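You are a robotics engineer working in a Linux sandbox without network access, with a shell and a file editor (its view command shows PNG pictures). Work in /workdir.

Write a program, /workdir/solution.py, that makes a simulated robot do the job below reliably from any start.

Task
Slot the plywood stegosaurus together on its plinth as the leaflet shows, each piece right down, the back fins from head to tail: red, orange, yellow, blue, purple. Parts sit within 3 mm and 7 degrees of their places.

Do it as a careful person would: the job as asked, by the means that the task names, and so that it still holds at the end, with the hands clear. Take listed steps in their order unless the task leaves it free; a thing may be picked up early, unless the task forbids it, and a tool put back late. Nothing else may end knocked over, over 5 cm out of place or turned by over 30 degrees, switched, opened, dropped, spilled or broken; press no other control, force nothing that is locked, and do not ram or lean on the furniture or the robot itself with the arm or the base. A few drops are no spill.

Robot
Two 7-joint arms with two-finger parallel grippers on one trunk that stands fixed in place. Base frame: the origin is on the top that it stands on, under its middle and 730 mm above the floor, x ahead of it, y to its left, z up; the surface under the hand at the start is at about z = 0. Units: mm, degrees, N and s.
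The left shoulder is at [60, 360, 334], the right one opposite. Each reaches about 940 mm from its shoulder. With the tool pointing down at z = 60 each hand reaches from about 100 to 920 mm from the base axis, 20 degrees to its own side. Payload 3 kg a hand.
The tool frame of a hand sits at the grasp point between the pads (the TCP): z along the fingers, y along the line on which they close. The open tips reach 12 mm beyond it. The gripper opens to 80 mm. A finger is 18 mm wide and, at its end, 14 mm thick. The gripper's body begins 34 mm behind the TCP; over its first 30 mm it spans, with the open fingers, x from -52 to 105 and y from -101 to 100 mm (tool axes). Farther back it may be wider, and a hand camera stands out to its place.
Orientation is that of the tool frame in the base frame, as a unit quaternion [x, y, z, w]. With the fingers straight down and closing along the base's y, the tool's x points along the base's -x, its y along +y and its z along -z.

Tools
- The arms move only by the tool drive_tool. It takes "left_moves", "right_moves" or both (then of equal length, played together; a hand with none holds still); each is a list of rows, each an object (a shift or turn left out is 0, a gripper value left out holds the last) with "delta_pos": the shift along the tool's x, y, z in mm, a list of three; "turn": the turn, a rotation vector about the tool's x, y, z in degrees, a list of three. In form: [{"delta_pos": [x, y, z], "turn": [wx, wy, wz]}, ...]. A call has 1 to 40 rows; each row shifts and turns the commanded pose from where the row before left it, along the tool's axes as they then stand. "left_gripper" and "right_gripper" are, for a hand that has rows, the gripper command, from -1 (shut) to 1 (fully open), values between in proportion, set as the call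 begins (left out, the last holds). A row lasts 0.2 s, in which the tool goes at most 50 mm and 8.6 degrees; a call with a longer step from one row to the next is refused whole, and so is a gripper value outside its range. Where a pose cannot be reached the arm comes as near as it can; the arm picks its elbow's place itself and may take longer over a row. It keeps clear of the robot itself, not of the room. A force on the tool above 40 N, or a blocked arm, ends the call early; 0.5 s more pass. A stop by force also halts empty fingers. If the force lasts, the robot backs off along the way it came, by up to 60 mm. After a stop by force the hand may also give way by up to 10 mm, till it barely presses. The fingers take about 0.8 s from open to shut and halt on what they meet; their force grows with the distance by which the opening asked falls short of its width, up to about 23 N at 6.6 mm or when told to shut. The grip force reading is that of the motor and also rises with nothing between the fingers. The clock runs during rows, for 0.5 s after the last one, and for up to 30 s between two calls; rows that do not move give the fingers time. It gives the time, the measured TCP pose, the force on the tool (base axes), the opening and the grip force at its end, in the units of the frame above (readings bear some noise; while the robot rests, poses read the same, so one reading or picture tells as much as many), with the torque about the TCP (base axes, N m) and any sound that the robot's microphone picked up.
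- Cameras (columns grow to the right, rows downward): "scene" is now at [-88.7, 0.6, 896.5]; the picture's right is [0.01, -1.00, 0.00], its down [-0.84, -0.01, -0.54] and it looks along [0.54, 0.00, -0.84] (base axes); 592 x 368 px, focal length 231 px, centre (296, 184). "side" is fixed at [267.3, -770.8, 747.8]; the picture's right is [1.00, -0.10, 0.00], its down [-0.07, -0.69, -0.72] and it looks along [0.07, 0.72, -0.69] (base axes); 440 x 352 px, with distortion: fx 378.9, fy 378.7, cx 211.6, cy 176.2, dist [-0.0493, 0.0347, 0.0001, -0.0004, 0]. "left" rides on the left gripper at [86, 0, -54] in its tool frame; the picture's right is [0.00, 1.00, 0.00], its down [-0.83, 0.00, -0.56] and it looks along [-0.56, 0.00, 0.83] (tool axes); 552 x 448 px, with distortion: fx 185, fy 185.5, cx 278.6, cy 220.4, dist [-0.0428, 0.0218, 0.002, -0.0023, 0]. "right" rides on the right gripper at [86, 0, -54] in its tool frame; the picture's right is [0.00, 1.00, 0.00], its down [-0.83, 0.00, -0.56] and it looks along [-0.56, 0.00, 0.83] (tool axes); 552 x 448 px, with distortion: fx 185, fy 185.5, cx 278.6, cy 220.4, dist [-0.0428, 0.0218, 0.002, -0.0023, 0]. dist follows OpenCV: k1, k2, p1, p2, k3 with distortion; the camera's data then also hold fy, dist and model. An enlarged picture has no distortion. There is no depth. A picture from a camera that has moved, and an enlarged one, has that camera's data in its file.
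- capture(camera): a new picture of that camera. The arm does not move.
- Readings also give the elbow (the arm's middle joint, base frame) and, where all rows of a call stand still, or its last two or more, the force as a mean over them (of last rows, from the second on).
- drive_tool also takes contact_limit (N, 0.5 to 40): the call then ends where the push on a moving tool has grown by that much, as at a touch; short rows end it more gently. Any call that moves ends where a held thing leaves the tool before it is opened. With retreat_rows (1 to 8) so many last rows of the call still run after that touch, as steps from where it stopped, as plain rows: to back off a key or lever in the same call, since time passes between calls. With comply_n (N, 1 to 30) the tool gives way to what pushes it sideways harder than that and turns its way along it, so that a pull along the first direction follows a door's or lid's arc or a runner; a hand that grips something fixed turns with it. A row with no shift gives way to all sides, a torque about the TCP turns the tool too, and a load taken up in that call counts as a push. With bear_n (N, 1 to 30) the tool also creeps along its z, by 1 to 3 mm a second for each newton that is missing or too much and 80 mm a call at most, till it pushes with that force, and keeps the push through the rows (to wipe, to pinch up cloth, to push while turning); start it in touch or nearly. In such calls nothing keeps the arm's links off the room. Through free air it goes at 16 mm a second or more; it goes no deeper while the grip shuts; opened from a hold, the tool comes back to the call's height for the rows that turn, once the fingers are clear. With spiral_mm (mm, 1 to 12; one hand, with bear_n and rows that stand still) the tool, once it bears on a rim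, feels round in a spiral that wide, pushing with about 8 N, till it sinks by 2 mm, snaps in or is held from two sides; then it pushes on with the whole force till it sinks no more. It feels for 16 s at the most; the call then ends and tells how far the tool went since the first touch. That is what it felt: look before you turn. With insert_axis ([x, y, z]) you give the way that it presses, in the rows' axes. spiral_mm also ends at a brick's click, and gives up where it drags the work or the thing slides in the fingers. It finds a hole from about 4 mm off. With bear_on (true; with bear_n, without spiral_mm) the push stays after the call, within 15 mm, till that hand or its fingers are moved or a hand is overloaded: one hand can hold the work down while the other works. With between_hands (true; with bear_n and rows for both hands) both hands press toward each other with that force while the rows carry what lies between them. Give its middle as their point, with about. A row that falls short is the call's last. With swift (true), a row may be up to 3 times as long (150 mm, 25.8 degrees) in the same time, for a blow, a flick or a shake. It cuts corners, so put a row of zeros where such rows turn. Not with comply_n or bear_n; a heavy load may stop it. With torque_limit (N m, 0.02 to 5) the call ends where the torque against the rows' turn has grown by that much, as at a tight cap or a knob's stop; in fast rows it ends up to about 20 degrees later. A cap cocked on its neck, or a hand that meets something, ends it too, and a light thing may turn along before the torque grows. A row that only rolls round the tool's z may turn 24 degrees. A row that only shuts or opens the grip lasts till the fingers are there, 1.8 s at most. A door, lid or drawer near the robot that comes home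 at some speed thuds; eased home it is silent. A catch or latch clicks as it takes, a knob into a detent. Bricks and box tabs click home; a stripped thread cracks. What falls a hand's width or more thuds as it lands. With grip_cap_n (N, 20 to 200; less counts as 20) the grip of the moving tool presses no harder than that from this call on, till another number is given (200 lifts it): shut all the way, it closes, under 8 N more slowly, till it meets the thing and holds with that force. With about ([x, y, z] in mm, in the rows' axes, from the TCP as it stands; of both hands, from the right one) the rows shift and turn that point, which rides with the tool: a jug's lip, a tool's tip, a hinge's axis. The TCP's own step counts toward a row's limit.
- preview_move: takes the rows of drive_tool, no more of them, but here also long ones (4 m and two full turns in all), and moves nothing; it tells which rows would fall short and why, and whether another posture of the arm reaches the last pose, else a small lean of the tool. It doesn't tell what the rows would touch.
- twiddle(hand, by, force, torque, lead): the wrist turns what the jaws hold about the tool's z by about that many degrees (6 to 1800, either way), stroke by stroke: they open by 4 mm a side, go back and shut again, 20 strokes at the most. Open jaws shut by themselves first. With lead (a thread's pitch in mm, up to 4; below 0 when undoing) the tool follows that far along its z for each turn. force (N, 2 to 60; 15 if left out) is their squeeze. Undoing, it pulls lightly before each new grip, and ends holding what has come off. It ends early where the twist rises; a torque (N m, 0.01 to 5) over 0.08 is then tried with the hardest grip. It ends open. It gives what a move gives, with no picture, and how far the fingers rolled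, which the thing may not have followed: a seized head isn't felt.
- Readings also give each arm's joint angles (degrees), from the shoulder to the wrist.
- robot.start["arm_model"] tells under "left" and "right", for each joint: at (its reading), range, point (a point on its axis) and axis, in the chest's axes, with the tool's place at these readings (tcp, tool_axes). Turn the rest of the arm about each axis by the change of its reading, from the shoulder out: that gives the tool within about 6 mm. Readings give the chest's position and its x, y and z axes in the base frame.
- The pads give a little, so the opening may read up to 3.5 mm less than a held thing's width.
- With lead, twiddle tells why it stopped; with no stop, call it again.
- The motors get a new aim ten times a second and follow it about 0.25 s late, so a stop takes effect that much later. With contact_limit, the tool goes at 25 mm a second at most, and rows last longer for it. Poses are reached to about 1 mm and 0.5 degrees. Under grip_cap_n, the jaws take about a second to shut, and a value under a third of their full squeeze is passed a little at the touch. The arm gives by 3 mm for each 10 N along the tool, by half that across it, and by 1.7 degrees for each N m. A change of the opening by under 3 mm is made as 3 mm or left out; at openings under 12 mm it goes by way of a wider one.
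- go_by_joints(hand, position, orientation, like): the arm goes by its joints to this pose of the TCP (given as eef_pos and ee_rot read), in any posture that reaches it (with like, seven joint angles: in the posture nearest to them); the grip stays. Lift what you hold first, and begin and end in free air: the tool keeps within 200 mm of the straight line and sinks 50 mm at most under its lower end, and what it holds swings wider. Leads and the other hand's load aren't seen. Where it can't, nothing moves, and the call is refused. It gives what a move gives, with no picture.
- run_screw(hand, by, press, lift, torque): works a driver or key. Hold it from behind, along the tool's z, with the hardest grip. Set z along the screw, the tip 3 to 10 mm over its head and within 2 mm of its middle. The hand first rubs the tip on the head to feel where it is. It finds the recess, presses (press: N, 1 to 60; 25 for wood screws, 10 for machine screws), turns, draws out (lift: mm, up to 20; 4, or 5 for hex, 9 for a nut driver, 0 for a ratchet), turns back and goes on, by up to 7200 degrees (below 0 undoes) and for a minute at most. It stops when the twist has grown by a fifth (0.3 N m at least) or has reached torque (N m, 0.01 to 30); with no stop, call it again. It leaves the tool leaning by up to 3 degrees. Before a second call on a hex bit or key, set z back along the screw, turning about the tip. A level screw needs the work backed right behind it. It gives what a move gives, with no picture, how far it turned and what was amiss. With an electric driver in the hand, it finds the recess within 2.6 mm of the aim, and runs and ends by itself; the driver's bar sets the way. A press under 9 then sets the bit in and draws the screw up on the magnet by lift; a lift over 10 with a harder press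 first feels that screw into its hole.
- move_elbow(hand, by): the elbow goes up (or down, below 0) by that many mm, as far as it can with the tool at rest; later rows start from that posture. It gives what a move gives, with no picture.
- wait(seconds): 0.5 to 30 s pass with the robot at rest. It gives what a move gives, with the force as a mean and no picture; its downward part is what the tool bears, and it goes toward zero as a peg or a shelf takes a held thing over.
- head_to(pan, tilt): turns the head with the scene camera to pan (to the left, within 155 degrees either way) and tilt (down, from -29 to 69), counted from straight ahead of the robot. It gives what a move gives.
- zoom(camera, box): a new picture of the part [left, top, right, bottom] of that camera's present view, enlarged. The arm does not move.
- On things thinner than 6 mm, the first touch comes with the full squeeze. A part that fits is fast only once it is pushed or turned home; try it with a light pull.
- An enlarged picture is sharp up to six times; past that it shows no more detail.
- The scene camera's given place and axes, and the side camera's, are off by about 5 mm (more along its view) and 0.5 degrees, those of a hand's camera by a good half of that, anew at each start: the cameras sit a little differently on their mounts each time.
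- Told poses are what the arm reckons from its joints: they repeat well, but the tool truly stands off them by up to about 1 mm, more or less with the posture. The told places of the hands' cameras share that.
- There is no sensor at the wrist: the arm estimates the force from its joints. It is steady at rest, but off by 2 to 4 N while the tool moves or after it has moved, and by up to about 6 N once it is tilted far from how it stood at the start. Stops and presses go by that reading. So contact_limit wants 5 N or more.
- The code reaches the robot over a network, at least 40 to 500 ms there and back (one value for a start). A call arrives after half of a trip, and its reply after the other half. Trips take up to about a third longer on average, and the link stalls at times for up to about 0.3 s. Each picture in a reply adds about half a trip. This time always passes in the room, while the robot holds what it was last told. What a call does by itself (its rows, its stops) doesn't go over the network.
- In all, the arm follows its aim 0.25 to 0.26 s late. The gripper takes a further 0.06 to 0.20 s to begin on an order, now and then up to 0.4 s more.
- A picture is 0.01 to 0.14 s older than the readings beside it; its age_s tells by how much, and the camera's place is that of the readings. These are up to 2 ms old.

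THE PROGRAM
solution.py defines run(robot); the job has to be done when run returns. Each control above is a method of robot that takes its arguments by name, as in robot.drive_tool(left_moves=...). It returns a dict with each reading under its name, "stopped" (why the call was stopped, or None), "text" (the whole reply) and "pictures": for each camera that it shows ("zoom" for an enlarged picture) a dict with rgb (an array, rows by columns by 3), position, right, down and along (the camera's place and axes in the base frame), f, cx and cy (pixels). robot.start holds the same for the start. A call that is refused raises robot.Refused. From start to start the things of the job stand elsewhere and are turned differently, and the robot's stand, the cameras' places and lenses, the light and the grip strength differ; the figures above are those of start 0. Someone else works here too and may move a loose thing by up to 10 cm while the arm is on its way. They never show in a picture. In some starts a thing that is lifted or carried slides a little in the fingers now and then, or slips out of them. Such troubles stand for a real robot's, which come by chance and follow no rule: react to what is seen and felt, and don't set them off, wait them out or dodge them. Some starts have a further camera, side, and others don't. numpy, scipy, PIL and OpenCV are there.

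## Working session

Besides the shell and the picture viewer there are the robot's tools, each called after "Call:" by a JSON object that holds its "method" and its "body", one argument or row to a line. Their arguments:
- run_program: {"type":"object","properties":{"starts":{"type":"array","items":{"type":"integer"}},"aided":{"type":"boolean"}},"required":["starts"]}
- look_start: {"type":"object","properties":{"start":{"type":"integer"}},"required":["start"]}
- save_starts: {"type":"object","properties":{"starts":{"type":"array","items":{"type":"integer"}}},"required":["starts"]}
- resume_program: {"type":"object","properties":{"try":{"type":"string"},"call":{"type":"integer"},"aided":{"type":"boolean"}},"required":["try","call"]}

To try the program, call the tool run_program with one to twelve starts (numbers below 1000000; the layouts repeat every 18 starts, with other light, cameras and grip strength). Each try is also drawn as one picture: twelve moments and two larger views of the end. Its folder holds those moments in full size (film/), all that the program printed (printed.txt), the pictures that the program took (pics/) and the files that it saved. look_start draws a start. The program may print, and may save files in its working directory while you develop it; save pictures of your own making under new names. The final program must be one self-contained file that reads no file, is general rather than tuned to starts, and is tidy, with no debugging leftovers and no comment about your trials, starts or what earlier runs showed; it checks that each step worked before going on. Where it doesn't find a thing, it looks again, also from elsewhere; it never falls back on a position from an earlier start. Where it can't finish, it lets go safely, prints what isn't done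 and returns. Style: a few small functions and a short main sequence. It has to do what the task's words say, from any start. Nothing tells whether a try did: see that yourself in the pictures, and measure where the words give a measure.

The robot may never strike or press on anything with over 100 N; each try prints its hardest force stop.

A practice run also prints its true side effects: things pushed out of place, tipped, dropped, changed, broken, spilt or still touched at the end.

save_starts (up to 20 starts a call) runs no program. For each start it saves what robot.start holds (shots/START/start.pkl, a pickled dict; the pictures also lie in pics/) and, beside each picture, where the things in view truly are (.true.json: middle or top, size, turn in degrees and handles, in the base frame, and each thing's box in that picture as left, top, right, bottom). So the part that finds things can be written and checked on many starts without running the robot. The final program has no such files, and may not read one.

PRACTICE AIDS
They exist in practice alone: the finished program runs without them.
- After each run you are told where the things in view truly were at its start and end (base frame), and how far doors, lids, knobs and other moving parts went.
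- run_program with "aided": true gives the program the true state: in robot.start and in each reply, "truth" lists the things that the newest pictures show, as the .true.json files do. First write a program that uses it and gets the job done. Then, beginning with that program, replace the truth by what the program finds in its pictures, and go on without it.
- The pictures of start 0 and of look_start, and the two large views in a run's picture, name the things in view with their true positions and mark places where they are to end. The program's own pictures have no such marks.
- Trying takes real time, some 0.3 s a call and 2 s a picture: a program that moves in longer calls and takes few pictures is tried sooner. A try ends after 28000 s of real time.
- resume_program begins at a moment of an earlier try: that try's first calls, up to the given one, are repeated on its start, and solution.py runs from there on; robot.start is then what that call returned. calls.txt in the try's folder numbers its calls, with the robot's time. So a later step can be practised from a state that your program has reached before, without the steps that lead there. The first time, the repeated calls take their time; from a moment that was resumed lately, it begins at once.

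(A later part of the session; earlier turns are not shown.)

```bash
        return raised(tool, max(0, ceiling + 30 - put(tool, points)[:, 2].min()))

    # -- getting about

    def cost(self, arm, poses, meeting=None):
        return self.planner.postures(arm, poses, meeting)[1].min(initial=np.inf)

    def travel(self, arm, poses, meeting=None):
        """Takes the tool to the first pose, in a posture from which it can follow the others; tells whether it could."""
        carried = self.held and arm is self.arm
        things = self.things() + ([self.load()] if self.held and not carried else [])
        self.planner.things = np.concatenate([MAST[:1]] + [balls_of(*thing) for thing in things if thing[0].half < 10])
        load = balls_of(SOLIDS[self.held], inv(self.grasp.tool))[::2] if carried else ()
        postures, costs = self.planner.postures(arm, poses, meeting)
        for _ in range(3):
            if costs.min(initial=np.inf) > TOO_COSTLY:
                break
            goal = postures[np.argmin(costs + 0.6 * abs(postures - arm.posture).sum(1))]
            log('travel', arm.hand, poses[0][:3, 3], 'cost', costs.min(), np.degrees(goal).round())
            if arm.follow(self.planner.route(arm, goal, load, 115)) and arm.reaches(poses):
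                arm.move(poses[0])
                return True
            others = abs(postures - goal).max(1) > 0.35
            postures, costs = postures[others], costs[others]
        return False

    def rise(self, arm):
        arm.slide(self.above(arm.aim, self.held, self.grasp if arm is self.arm else None), speed=20)

    def park(self, arm):
        self.rise(arm)
        arm.grip(80)
        if not near(arm.pose, shift(330, arm.side * 620, 340) @ turn(y=180), 10, 10):
            self.travel(arm, [shift(330, arm.side * 620, 340) @ turn(y=180)])

    def use(self, arm):
        self.arm, before = arm, self.arm
        if before is not arm:
            self.park(before)

    def start(self):
        self.robot.head_to(pan=0, tilt=62)
        self.scene.look()
        for arm in self.arms.values():
            arm.slide(raised(arm.aim, max(0, 370 - arm.aim[2, 3])), gap=80)
        for hand, arm in self.arms.items():
            self.park(arm)
            ok = self.cameras[hand].calibrate()
            log('calibrated', hand, ok, six(inv(self.cameras[hand].told) @ self.cameras[hand].mount))

    # -- finding things

    def look(self, points=None, blockers=()):
        return self.cameras[self.arm.hand].look(points, blockers)

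    def look_round(self, spot, count, reach):
        """Views of the top within reach of a spot, taken by a hand from up to four places."""
        places = [(60, 70), (-70, -60), (60, -70), (-70, 60)][:count]
        tours = [(arm, [self.above(shift(spot[0] + x + 1.6 * lean, spot[1] + y, 200) @ turn(y=180 + lean)) for x, y in places])
                 for arm in self.arms.values() for lean in (20, 0, 40, -20)]
        box = np.array(list(product((-reach, reach), (-reach, reach), (0, 120)))) + (*spot[:2], 0)
        for arm, poses in sorted(tours, key=lambda tour: self.cost(*tour) + 2 * (tour[0] is not self.arm))[:4]:
            self.use(arm)
            if self.travel(arm, poses):
                return [self.look(box, self.model()) for pose in poses if arm.slide(pose)]
        return []

    def standing(self, view, solid, area):
        """The poses at which the view shows such a piece standing in a rack."""
        poses = placings(view, solid, shift(z=RACK_FLOOR), *area, range(0, 360 if solid is BODY else 180, 6))
        taken, found = [pose for other, pose in self.model() if other is solid], []
        for _ in range(2 if solid is LEG else 1):
            for other in taken + found:
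                poses = poses[norm(poses[:, :2, 3] - other[:2, 3], axis=1) > 30]
            fits = search(view, solid, poses, UPRIGHT, RACK_TOP + 1)[:1]
            if solid is BODY:
                fits += [fit([view], solid, pose @ turn(z=180), UPRIGHT, 10, RACK_TOP + 1) for pose, _ in fits]
            pose, support = max(fits, key=lambda result: result[1], default=(None, 0))
            if support > 0.72 and all(norm(pose[:2, 3] - other[:2, 3]) > 30 for other in taken + found):
                log('  seen', solid.colour, six(pose), support)
                found.append(pose)
        return found

    def take_stock(self, view, area):
        """Notes the plinth and the pieces that stand in their racks within the area."""
        if self.plinth is None:
            poses = placings(view, PLINTH, np.eye(4), *area, range(-180, 0, 6))
            for pose, support in search(view, PLINTH, poses, (10, 10, 1, 0.3, 0.3, 5), 2)[:1]:
                log('  plinth', six(pose), support)
                self.plinth = pose if support > 0.52 else None
        for solid in RACKS:
            names = [name for name in SOLIDS if SOLIDS[name] is solid and name not in self.seated]
            for pose in self.standing(view, solid, area)[:len(names)] if names else ():
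                name = min(names, key=lambda n: norm(self.loose[n][:3, 3] - pose[:3, 3]) if n in self.loose else 28)
                names.remove(name)
                self.loose[name] = pose
                self.racks[name] = RACKS[solid], shift(*pose[:2, 3]) @ turn(z=yaw_of(pose))

    def scan(self, spot, count, reach):
        views = self.look_round(spot, count, reach)
        for view in views[:2]:
            self.take_stock(view, (spot[:2] + np.array([[-reach], [reach]])).clip(*AREA))
        return views

    def survey(self):
        """Looks over the top from the head, then at each rack from close by, then wherever else something may be."""
        def missing():
            return self.plinth is None or len(self.loose) < len(SOLIDS)

        for middle in (0, 330, -330):
            if missing():
                self.take_stock(self.scene.look([(x, middle + y, 40) for x in AREA[:, 0] for y in (-310, 310)]), AREA)
        for group in (FIN_SCALES, ['body'], ['front legs', 'hind legs']):
            if places := [self.loose[name][:2, 3] for name in group if name in self.loose]:
                self.scan(np.mean(places, 0), 1, 190)
        for spot in SWEEP:
            if missing():
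                self.scan(np.array(spot), 1, 240)
        if self.plinth is None:
            raise Trouble('the plinth is not to be seen')
        for view in self.look_round(self.plinth[:2, 3], 1, 140):
            self.plinth, support = fit([view], PLINTH, self.plinth, (20, 20, 2, 0.3, 0.3, 3), 20, 2)
            log('  plinth', six(self.plinth), support)

    def find(self, name):
        """Looks for a piece that was moved or dropped, first round the place where it last was."""
        solid = SOLIDS[name]
        for spot in ([] if self.last_place is None else [self.last_place[:2]]) + list(np.array(SWEEP)):
            views = self.scan(spot, 2, 240)
            for view in views:
                view.account_for(self.strewn())
                keep(view, [])
            hints = sorted((hint for view in views for hint in stains(view, solid, spot)), key=lambda hint: -hint[0])
            log('  hints', hints)
            for _, place in hints[:3]:
                if name not in self.loose and name not in self.seated:
                    self.study(name, place)
            if name in self.loose or name in self.seated:
                return
        raise Trouble('it is nowhere to be seen')

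    def study(self, name, place):
        """Measures a piece that lies or leans near a place."""
        solid = SOLIDS[name]
        views = self.look_round(place, 4, solid.radius + 40)
        for view in views:
            view.account_for(self.strewn())
        pose, support = tumble(views, solid, place) if len(views) > 1 else (None, 0)
        if pose is not None: log('  TUMBLE', six(pose), put(pose, solid.middle), support, [round(float(Edges(v, solid, pose, .5).support(pose)), 2) if len(Edges(v, solid, pose, .5).weights) else 0 for v in views]); [keep(v, [(solid, pose)], True) for v in views]
        if support > 0.65 and self.sits(name, pose, self.seat_in(views, name, 3)):
            self.seated.append(name)
        elif support > 0.65:
            self.loose[name] = pose

    def seat_in(self, views, name, reach):
        """Where the piece has to go, as the views show the part that takes it."""
        solid, place = (BODY, SEATS['body']) if name in FIN_SCALES else (PLINTH, np.eye(4))
        pose, support = fit([view.without(solid) for view in views], solid, self.plinth @ place,
                            (reach, reach, 2, 0.5, 0.5, 2), reach, 2)
        log('  seat', six(pose @ inv(place)), support)
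        if support < .6: keep(views[0].without(solid), [(solid, pose, 2)])
        return (pose @ inv(place) if support > 0.5 else self.plinth) @ SEATS[name]

    @staticmethod
    def sits(name, pose, seat):
        middle = shift(*SOLIDS[name].middle)
        log('  sits', name, min((np.concatenate(offset(way @ middle, pose @ middle)) for way in both_ways(name, seat)), key=norm))
        return any(near(way @ middle, pose @ middle, 3, 5) for way in both_ways(name, seat))

    # -- choosing how

    def fits_seat(self, name, grasp, margin):
        """The piece's seats, either way round, at which a hand with this grasp keeps off the other things."""
        return [seat for seat in both_ways(name, self.plinth @ SEATS[name]) if grasp.width == PLY and clearance(
            hand_skin(RELEASE), line(seat @ grasp.tool, raised(seat @ grasp.tool, 90)), self.things(but=name)).min() > margin]

    def seatings(self, name, arm, grasp, margin=1.5):
        """Those that the arm reaches, as (cost, seat, the tool's way down), the best first."""
        ways = [(seat, line(self.above(seat @ grasp.tool, name, grasp), seat @ grasp.tool, 4))
                for seat in self.fits_seat(name, grasp, margin)]
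        return sorted(((self.cost(arm, way), seat, way) for seat, way in ways), key=lambda seating: seating[0])

    def onward(self, name, arm, grasp):
        """The cost of getting a piece from this grasp to its seat, if need be by way of the other hand."""
        cost = min((seating[0] for seating in self.seatings(name, arm, grasp)), default=np.inf)
        finals = (final._replace(tool=way @ final.tool) for final in grasps(name)[:12] if self.fits_seat(name, final, 1.5)
                  for way in both_ways(name, np.eye(4)))
        return cost if cost < 25 else 25 if any(can_share(grasp, final) for final in finals) else 50

    def way_in(self, name, pose, grasp):
        """The tool's poses high over a piece, before it and at it, if the hand can come down or in along its fingers."""
        goal, hand, others = pose @ grasp.tool, hand_skin(grasp.opening), self.things(but=name)
        load = put(inv(grasp.tool), SOLIDS[name].skin(5))
        if clearance(hand, goal, others) < 1.5 or any(near(goal, other, 8, 12) for other in self.spoilt):
            return None
        for before in (raised(goal, 45), goal @ shift(z=-60))[grasp.width != PLY:]:
            top = self.above(before, name, grasp)
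            out = line(raised(goal, 16), raised(before, 16)) + line(raised(before, 16), top)
            if (clearance(hand, line(before, goal) + line(top, before), self.things()).min() > 1.5
                    and clearance(hand, out, others).min() > 1 and clearance(load, out, others).min() > -2):
                return top, before, goal

    def options(self, name):
        """The arms, grasps and ways in that take a loose piece, the best first."""
        options = []
        for grasp, pose in product(grasps(name), both_ways(name, self.loose[name])):
            costs = sorted(option[0] for option in options)
            if len(costs) > 2 and costs[1] < grasp.dislike + (25 if len(costs) > 30 else 2):
                break
            if way := self.way_in(name, pose, grasp):
                for arm in self.arms.values():
                    cost = self.cost(arm, [*line(*way[:2], 3), way[2]]) + grasp.dislike + (arm is not self.arm)
                    if cost < TOO_COSTLY:
                        options.append((cost + self.onward(name, arm, grasp), arm, pose, grasp, way))
        options.sort(key=lambda option: option[0])
        log('options', name, len(options), [(round(float(o[0]), 1), o[1].hand[0], o[3].width) for o in options[:6]])
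        return [option[1:] for option in options[:6]]

    # -- picking

    def measure(self, name, pose, reach):
        """The loose piece's pose as the hand now sees it; it is forgotten if it is no longer there."""
        view = self.look(box_round(pose, SOLIDS[name], 10), self.things(but=name))
        seen, support = fit([view], SOLIDS[name], pose, (reach, reach, 1, 1, 1, 1.5), reach + 1)
        log('  measure', six(seen), support, np.concatenate(offset(pose, seen)))
        if support < 0.6 or not near(pose, seen, 8, 6):
            keep(view, [(SOLIDS[name], seen)])
            del self.loose[name]
            raise Trouble('it is not where it was seen')
        self.loose[name] = seen
        return seen

    def pick(self, name):
        self.last_place = self.loose[name][:3, 3]
        for arm, pose, grasp, (top, before, goal) in self.options(name):
            self.use(arm)
            if self.travel(arm, [top, before, goal]):
                break
        else:
            del self.loose[name]
            raise Trouble('no hand gets at it')
        log('  chose', arm.hand, six(pose), six(grasp.tool), grasp.width, (before - goal)[:3, 3])
        lead, steps = inv(goal) @ before, line(top, before)
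        free = np.cumprod(clearance(hand_skin(80), steps, self.things()) > 10).sum()
        pose = self.measure(name, pose, 4)
        arm.move(shift(*(steps[max(free - 1, 0)] - goal)[:3, 3]) @ pose @ grasp.tool)
        pose = self.measure(name, pose, 2)
        self.spoilt.append(pose @ grasp.tool)
        try:
            self.close_in(arm, pose @ grasp.tool, lead, grasp)
            self.held, self.grasp = name, grasp._replace(tool=inv(pose) @ arm.pose)
            del self.loose[name]
            arm.move(raised(arm.aim, 16), speed=4)
        finally:
            arm.slide(raised(pose @ grasp.tool @ lead, 16 * bool(self.held)), speed=12)
        self.spoilt.pop()
        self.rise(arm)
        self.check_hold()

    def close_in(self, arm, goal, lead, grasp):
        """Brings the open fingers round the piece and shuts them."""
        arm.grip(grasp.opening)
        arm.move(goal @ lead, speed=8, contact_limit=10)
        arm.steer(goal @ lead, 0.6, 0.5)
        arm.move(goal, speed=5, contact_limit=10)
        if grasp.width != PLY:
            arm.slide(goal @ shift(z=7), speed=1, contact_limit=6)
        arm.grip(0)
        log('  gripped', arm.gap, grasp.width, arm.force, np.concatenate(offset(goal, arm.pose)))
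        if not grips(arm, grasp):
            arm.grip(grasp.opening)
            raise Trouble('the fingers missed it')

    def check_grip(self):
        if not grips(self.arm, self.grasp):
            raise Trouble('it slipped out of the fingers')
        self.last_place = self.arm.pose[:3, 3].copy()

    def check_hold(self):
        """Measures how the piece sits in the fingers."""
        (solid, pose), hold = self.load(), inv(self.grasp.tool)
        view = self.look(box_round(pose, solid, 10) if self.grasp.width == PLY or solid is not BODY else None)
        self.check_grip()
        tool = self.arm.pose

        def best(fits):
            return max(fits, key=lambda result: agreement(view, solid, result[0]))

        if self.grasp.width == PLY:
            pose, _ = best([fit([view], solid, tool @ hold, IN_HAND, 2),
                            *search(view, solid, tool @ SLIDES @ hold, IN_HAND, rate=band)])
            pose, support = best(fit([view], solid, pose @ shift(x, 0, z), IN_HAND, 2)
                                 for x, z in ((0, 0), (1.5, 0), (-1.5, 0), (0, 1.5), (0, -1.5)))
        else:
            pose, support = best([fit([view], solid, tool @ hold, (3,) * 6, 3), *search(view, solid, tool @ SWINGS @ hold, (3,) * 6)])
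        slid = not near(hold, inv(tool) @ pose, 2.5, 2.5)
        log('  SLID' if slid else '  hold', np.concatenate(offset(hold, inv(tool) @ pose)), support, agreement(view, solid, pose), self.arm.gap)
        if slid or support < .8: keep(view, [(solid, pose)], True)
        if support > 0.4:
            self.grasp = self.grasp._replace(tool=inv(pose) @ tool)

    # -- passing a piece to the other hand

    def passes(self, name, taker):
        """The grasps in which the other hand can take the piece over, and where, the best first."""
        giver, first, seconds = self.arm, self.grasp, []
        for grasp, way in product(grasps(name), both_ways(name, np.eye(4))):
            second = grasp._replace(tool=way @ grasp.tool)
            if len(seconds) < 12 and can_share(first, second):
                seconds.append((second.dislike + self.onward(name, taker, second), second))
        options = []
        for onward, second in sorted(seconds, key=lambda option: option[0])[:4]:
            for pose in meetings(first, second, giver.side):
                pose = self.above(pose @ first.tool, name, first) @ inv(first.tool)
                postures, costs = self.planner.postures(giver, [pose @ first.tool @ shift(z=z) for z in (0, -80)])
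                if costs.min(initial=np.inf) < 15:
                    cost = self.cost(taker, [pose @ second.tool @ shift(z=z) for z in (-120, 0)], postures[costs.argmin()])
                    options.append((onward + costs.min() + cost + sag(name, pose, first), pose, second))
            if any(option[0] < onward + 3 for option in options):
                break
        options.sort(key=lambda option: option[0])
        log('PASSES', name, [round(float(o[0]), 1) for o in sorted(seconds, key=lambda o: o[0])[:5]], [round(float(o[0]), 1) for o in options[:6]])
        return [option[1:] for option in options[:4] if option[0] < 2 * TOO_COSTLY]

    def hand_over(self, name):
        giver, taker, solid = self.arm, self.planner.other(self.arm), SOLIDS[name]
        for pose, grasp in self.passes(name, taker):
            self.park(taker)
            if self.travel(giver, [pose @ self.grasp.tool @ shift(z=z) for z in (0, -80)]):
                self.check_hold()
                pose = self.load()[1]
                if self.travel(taker, [pose @ grasp.tool @ shift(z=z) for z in (-120, -60)], giver.posture):
                    break
        else:
            raise Trouble('the hands cannot meet')
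        log('  meet', six(pose), six(grasp.tool), grasp.width)
        try:
            for back, reach in ((120, 6), (60, 2)):
                taker.move(pose @ grasp.tool @ shift(z=-back), gap=80 if back > 100 else grasp.opening + 10)
                view = self.cameras[taker.hand].look(box_round(pose, solid, 12), hand_parts(giver.pose, giver.gap + 1))
                seen, support = fit([view], solid, pose, (reach / 2,) * 3 + (reach,) * 3, reach)
                log('  taker sees', np.concatenate(offset(pose, seen)), support); keep(view, [(solid, seen)], True)
                pose = seen if support > 0.4 else pose
            self.close_in(taker, pose @ grasp.tool, shift(z=-50), grasp)
        except Trouble:
            taker.slide(pose @ grasp.tool @ shift(z=-120))
            self.park(taker)
            raise
        giver.grip(self.grasp.opening)
        self.arm, self.grasp = taker, grasp._replace(tool=inv(pose) @ taker.pose)
        giver.slide(giver.aim @ shift(z=-80), speed=10)
        taker.slide(taker.aim @ shift(z=-60), speed=10)
        self.park(giver)
        self.check_hold()

    # -- placing

    def carry(self, name):
        """Brings the piece over its seat, by way of the other hand if the grasp does not suit; gives that seat."""
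        for _ in range(4):
            self.rise(self.arm)
            for cost, seat, way in self.seatings(name, self.arm, self.grasp, -0.5):
                if self.travel(self.arm, way):
                    return seat
            self.hand_over(name)
        raise Trouble('no hand can bring it to its seat')

    def sight(self, name, flip, reach):
        """The tool's pose that seats the piece, from fresh looks at the piece and at its seat."""
        self.check_hold()
        base = BODY if name in FIN_SCALES else PLINTH
        place = self.plinth @ (SEATS['body'] if base is BODY else np.eye(4))
        view = self.look(box_round(place, base, reach), self.things() + [self.load()])
        return self.seat_in([view], name, reach) @ flip @ self.grasp.tool

    def sink(self, name, goal, depth):
        """Lowers the piece into its slot, working it to and fro if it sticks; tells whether it got right down."""
        arm = self.arm
        arm.steer(raised(goal, depth + 2), 0.35, 0.3)
        arm.slide(raised(arm.aim, -depth - 6), speed=1, contact_limit=5)
        log('  down', arm.pose[2, 3] - goal[2, 3], arm.force)
        self.check_grip()
        if arm.pose[2, 3] - goal[2, 3] >= 3.5:
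            pressed = raised(arm.aim, -2)
            for aside in (0, 1.6, -1.6, 0):
                arm.slide(shift(*(aside * self.plinth[:3, 1 if name in FIN_SCALES else 0])) @ pressed, speed=0.4)
            arm.slide(raised(arm.aim, goal[2, 3] - 4 - arm.aim[2, 3]), speed=1, contact_limit=6)
            log('  DOWN2', arm.pose[2, 3] - goal[2, 3], arm.force)
            self.check_grip()
        return arm.pose[2, 3] - goal[2, 3] < 3.5

    def place(self, name):
        flip = inv(self.plinth @ SEATS[name]) @ self.carry(name)
        arm, depth = self.arm, 30 if name in FIN_SCALES else 40 if name == 'body' else 15
        goal = self.sight(name, flip, 5)
        for aside in (0, 0, 0.4, -0.4, 0.8, -0.8, 1.2, -1.2):
            arm.move(raised(goal, depth + 8), speed=12)
            goal = self.sight(name, flip, 2)
            if not self.fits_seat(name, self.grasp, -1):
                raise Trouble('it has slid too far in the fingers')
            if self.sink(name, goal @ shift(y=aside), depth):
                break
            arm.move(raised(arm.aim, goal[2, 3] + depth + 4 - arm.aim[2, 3]), speed=4)
        else:
            raise Trouble('it does not go into its slot')
        seat = goal @ inv(self.grasp.tool)
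        arm.grip(RELEASE)
        self.held = self.grasp = None
        self.seated.append(name)
        arm.slide(raised(arm.aim, 30), speed=6)
        self.rise(arm)
        arm.grip(80)
        views = [self.look(box_round(seat, SOLIDS[name], 10), self.model(but=name))
                 for aside in (0, 60) if arm.slide(raised(arm.aim @ shift(y=aside), 0))]
        pose, support = fit(views, SOLIDS[name], seat, (3,) * 6, 3)
        log('  seated', support)
        if support < 0.6 or not self.sits(name, pose, seat):
            [keep(view, [(SOLIDS[name], pose)]) for view in views]
            self.seated.remove(name)
            raise Trouble('it does not sit right')

    def fit_in(self, name):
        """Gets one piece seated, starting over from wherever it is when a step fails."""
        self.spoilt, self.last_place = [], None
        for _ in range(10):
            try:
                if not self.held and name not in self.loose:
                    self.find(name)
                if name in self.loose:
                    self.pick(name)
                if self.held:
                    self.place(name)
                return
            except Trouble as trouble:
                failure = trouble
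                log('TROUBLE', name, trouble, self.arm.pose[:3, 3], self.arm.gap)
                self.draw_back()
                if 'nowhere' in str(trouble): break
        raise failure

    def draw_back(self):
        self.arm.note(self.robot.wait(seconds=0.5))
        if self.held and not grips(self.arm, self.grasp):
            print('LOST', self.held, self.arm.pose[:3, 3].round())
            self.last_place = self.arm.pose[:3, 3].copy()
            self.arm.grip(self.grasp.opening)
            self.held = self.grasp = None
        self.rise(self.arm)
        if not self.held:
            self.arm.grip(80)


def grips(arm, grasp):
    return abs(arm.gap - grasp.width) < (3.5 if grasp.width == PLY else 8)


def sag(name, pose, grasp):
    """How much the piece's weight tends to turn it between the pads."""
    solid, tool = SOLIDS[name], pose @ grasp.tool
    return abs(np.cross(put(pose, solid.middle) - tool[:3, 3], tool[:3, 1])[2]) * solid.radius ** 2 / 1e5


def run(robot):
    builder = Builder(robot)
    builder.start()
    builder.survey()
    try:
        for name in SOLIDS:
            builder.fit_in(name)
        print('DONE')
    except Trouble as trouble:
        print(name, trouble)
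    builder.park(builder.arm)
E
python - <<'E'
p='/workdir/dev/p1_geometry.py'; s=open(p).read()
s=s.replace("from functools import cache\n","from copy import copy\nfrom functools import cache\nfrom itertools import product\n"); open(p,'w').write(s)
p='/workdir/dev/p2_vision.py'; s=open(p).read()
s=s.replace('''    def account_for(self''','''    def without(self, solid):
        """The same view for measuring a solid that was taken as standing in the way."""
        view = copy(self)
        view.blockers = [blocker for blocker in self.blockers if blocker[0] is not solid]
        return view

    def account_for(self'''); open(p,'w').write(s)
p='/workdir/dev/p0_debug.py'; s=open(p).read()
s=s.replace("def _name(s): return next(k for k,v in {**SOLIDS,'plinth':PLINTH,'finger':FINGER,'palm':PALM}.items() if v is s)","_ALL={**SOLIDS,'plinth':PLINTH,'finger':FINGER,'palm':PALM,'tip':TIP,**{f'hand{i}':h for i,h in enumerate(HAND)},**{f'rack{i}':h for i,h in enumerate(RACKS.values())}}\ndef _name(s): return next(k for k,v in _ALL.items() if v is s)")
s=s.replace("def keep(view,items):","def keep(view,items,raw=False):").replace("if _RAW:","if _RAW or raw:"); open(p,'w').write(s)
p='/workdir/dev/lib.py'; s=open(p).read()
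s=s.replace("'palm':PALM}","'palm':PALM,'tip':TIP,**{f'hand{i}':h for i,h in enumerate(HAND)},**{f'rack{i}':h for i,h in enumerate(RACKS.values())}}"); open(p,'w').write(s)
E
cat > dev/t_opt.py <<'E'
exec(open('/workdir/dev/lib.py').read()); exec(open('/workdir/dev/p4_work.py').read())
sys.path.insert(0,'/workdir/dev'); from layouts import *
PL={0:(290,-50),3:(240,-100),5:(290,50),8:(290,50),11:(290,0),15:(290,100)}
def setup(s):
    b=Builder(Fake(s)); pl=b.planner
    for a in b.arms.values():
        P,c=pl.postures(a,[shift(330,a.side*620,340)@turn(y=180)]); a.posture=P[np.argmin(c+.6*abs(P-a.posture).sum(1))]
    T=truth(s); p=[t['centre'][:2] for t in T if t['name']=='slate plinth'] or [PL[s]]
    b.plinth=shift(*p[0],0)@turn(z=-90); legs=['front legs','hind legs']
    for t in T:
        n=legs.pop(0) if t['name']=='leg piece' else 'body' if t['name']=='stegosaurus body' else t['name'].split()[0] if 'back fin' in t['name'] else None
        if n:
            b.loose[n]=shift(*t['centre'][:2],12)@turn(z=t['yaw'])@shift(-2.5*(n=='body')); b.racks[n]=RACKS[SOLIDS[n]],raised(b.loose[n],-12)
    return b
if __name__=='__main__':
  t=time.time(); print({n:len(grasps(n)) for n in SOLIDS},time.time()-t)
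  for s in map(int,sys.argv[1:]):
    b=setup(s); row=''
    for n in SOLIDS:
        L=[]; log=lambda *a: L.append(a); t=time.time()
        o=b.options(n)
        if o:
            arm,pose,g,way=o[0]; b.arm=arm
            row+=f' |{n[:3]} {L[-1][3][0][0]}{arm.hand[0]} {g.tool[0,3]:.0f},{g.tool[2,3]:.0f},{np.degrees(np.arctan2(-g.tool[0,2],-g.tool[2,2])):.0f}{"" if abs((way[1]-way[2])[2,3]-45)<.01 else "b"} {time.time()-t:.0f}s'
        else: row+=f' |{n} NONE'
        del b.loose[n]; b.seated.append(n)
    print(s,row,flush=True)
E
sh dev/build.sh; (python dev/t_opt.py 0 1 2 3 4 5 6 7 8 > /tmp/a.txt &  python dev/t_opt.py 9 10 11 12 13 14 15 16 17 | tail -n +2 > /tmp/b.txt; wait); cat /tmp/a.txt /tmp/b.txt
```

```text
{'front legs': 108, 'hind legs': 108, 'body': 75, 'red': 180, 'orange': 176, 'yellow': 165, 'blue': 173, 'purple': 184} 0.4820213317871094
0  |fro 1.5l 12,72,45 2s |hin 2.2r 0,72,-0 1s |bod 1.8r 0,63,-0 1s |red 0.0r 20,41,30 1s |ora 0.0r 20,44,30 1s |yel 0.0r 20,44,30 1s |blu 0.0r 20,44,30 1s |pur 13.6r 22,45,55 13s
1  |fro 1.6l 12,72,45 2s |hin 1.3r 0,72,-0 1s |bod 3.3r 0,63,-0 1s |red 0.0r 20,41,30 1s |ora 0.0r 20,44,30 1s |yel 0.0r 20,44,30 1s |blu 0.0r 20,44,30 1s |pur 3.4r 22,45,55 13s
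2  |fro 2.7l 12,72,45 6s |hin 1.9r 0,72,-0 1s |bod 4.6r -21,64,-15 1s |red 0.0r 20,41,30 1s |ora 0.0r 20,44,30 1s |yel 0.1r 20,44,30 2s |blu 0.0r 20,44,30 1s |pur 2.0r 22,45,55 5s
3  |fro 12.4l 16,72,60 14s |hin 3.0l 12,72,60 5s |bod 0.0l 0,63,-0 1s |red 1.0r 20,41,30 2s |ora 0.0r 20,44,30 1s |yel 0.0r 20,44,30 1s |blu 0.0r 20,44,30 1s |pur 5.5r 22,45,55 14s
4  |fro 1.5l 12,72,45 3s |hin 2.9l 9,73,25 2s |bod 3.4r 0,63,-15 1s |red 0.0r 20,41,30 1s |ora 0.0r 20,44,30 1s |yel 0.0r 20,44,30 1s |blu 0.0r 20,44,30 1s |pur 18.5r 22,45,55 11s
5  |fro 1.0l 0,72,-0 1s |hin 1.0r 0,72,-0 1s |bod 3.8r 0,63,-0 1s |red 0.0r 20,41,30 1s |ora 1.4r 18,40,-0 2s |yel 0.0r 20,44,30 1s |blu 3.1l 20,44,15 1s |pur 14.9r 22,45,55 10s
6  |fro 0.0l 0,72,-0 1s |hin 0.0l 0,72,-0 1s |bod 4.4l -21,64,-15 1s |red 2.5r 20,41,45 2s |ora 0.0r 20,44,30 1s |yel 1.2r 20,44,30 2s |blu 2.0r 22,45,55b 3s |pur 2.0r 22,45,55 5s
7  |fro 1.8l 12,72,45 2s |hin 1.9r 0,72,-0 1s |bod 0.0r 0,63,-0 1s |red 0.0r 20,41,30 1s |ora 0.0r 20,44,30 1s |yel 0.0r 20,44,30 1s |blu 0.0r 20,44,30 1s |pur 6.2r 22,45,55 15s
8  |fro 1.5l 12,72,45 2s |hin 2.2r 0,72,-0 1s |bod 4.9r 0,63,-0 1s |red 2.2l 18,40,-0 1s |ora 0.0l 20,44,30 1s |yel 1.6l 18,40,-0 1s |blu 4.3l 18,40,-15 3s |pur 2.2l 22,45,55 5s
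9  |fro 1.9r 0,72,-0 1s |hin 0.0r 0,72,-0 1s |bod 1.1r 0,63,-0 1s |red 3.9l 18,40,-0 3s |ora 0.9l 20,44,30 1s |yel 1.0r 20,44,30 1s |blu 2.7l 18,40,-0 1s |pur 2.1l 22,45,55 4s
10  |fro 1.2r 0,72,-0 1s |hin 0.5r 9,73,25 2s |bod 3.6l 0,63,-0 1s |red 2.5r 20,41,45 1s |ora 0.0r 20,44,30 1s |yel 1.5r 20,44,45 2s |blu 32.4r 22,45,70b 5s |pur 2.0r 22,45,55 5s
11  |fro 3.4l 12,72,45 4s |hin 1.5l 12,72,45 2s |bod 2.6l 0,63,-0 1s |red 8.6l 22,45,25 13s |ora 2.5r 20,44,45 2s |yel 1.9r 20,44,45 3s |blu 5.0l 20,44,15 5s |pur 3.0r 22,45,55 5s
12  |fro 1.5l 12,72,45 2s |hin 1.5l 12,72,45 3s |bod 2.6l 0,63,-0 1s |red 27.8r 22,45,70b 11s |ora 1.5r 20,44,45 2s |yel 1.5r 20,44,45 3s |blu 35.3l 18,40,-0 9s |pur 3.0r 22,45,55 5s
13  |fro 1.6r 0,72,-0 1s |hin 0.0r 0,72,-0 1s |bod 11.1r 0,63,-0 5s |red 0.0r 20,41,30 1s |ora 0.0r 20,44,30 1s |yel 0.0r 20,44,30 1s |blu 0.0r 20,44,30 1s |pur 9.1r 22,45,55 11s
14  |fro 3.0l 12,72,45 6s |hin 2.1r 0,72,-0 1s |bod 0.1r 0,63,-0 1s |red 0.0r 20,41,30 1s |ora 0.0r 20,44,30 1s |yel 0.0r 20,44,30 2s |blu 2.4r 22,45,55 1s |pur 3.6r 22,45,55 14s
15  |fro 1.5l 12,72,45 2s |hin 1.5r 0,72,-0 1s |bod 3.0r 0,63,-0 1s |red 0.0r 20,41,30 1s |ora 2.0r 20,44,45 2s |yel 0.9r 20,44,30 1s |blu 0.0r 20,44,30 1s |pur 2.0r 22,45,55 7s
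16  |fro 2.4r 0,72,-0 1s |hin 0.4r 0,72,-0 1s |bod 2.3r 0,63,-0 1s |red 0.0r 20,41,30 1s |ora 0.1r 20,44,30 1s |yel 0.0r 20,44,30 1s |blu 1.5r 20,44,45 1s |pur 2.0r 22,45,55 6s
17  |fro 3.2l 12,72,60 7s |hin 2.2l 12,72,45 2s |bod 0.0l 0,63,-0 1s |red 0.0l 20,41,30 1s |ora 1.0r 20,44,30 2s |yel 0.0r 20,44,30 1s |blu 0.0r 20,44,30 1s |pur 4.0r 22,45,55 12s
```

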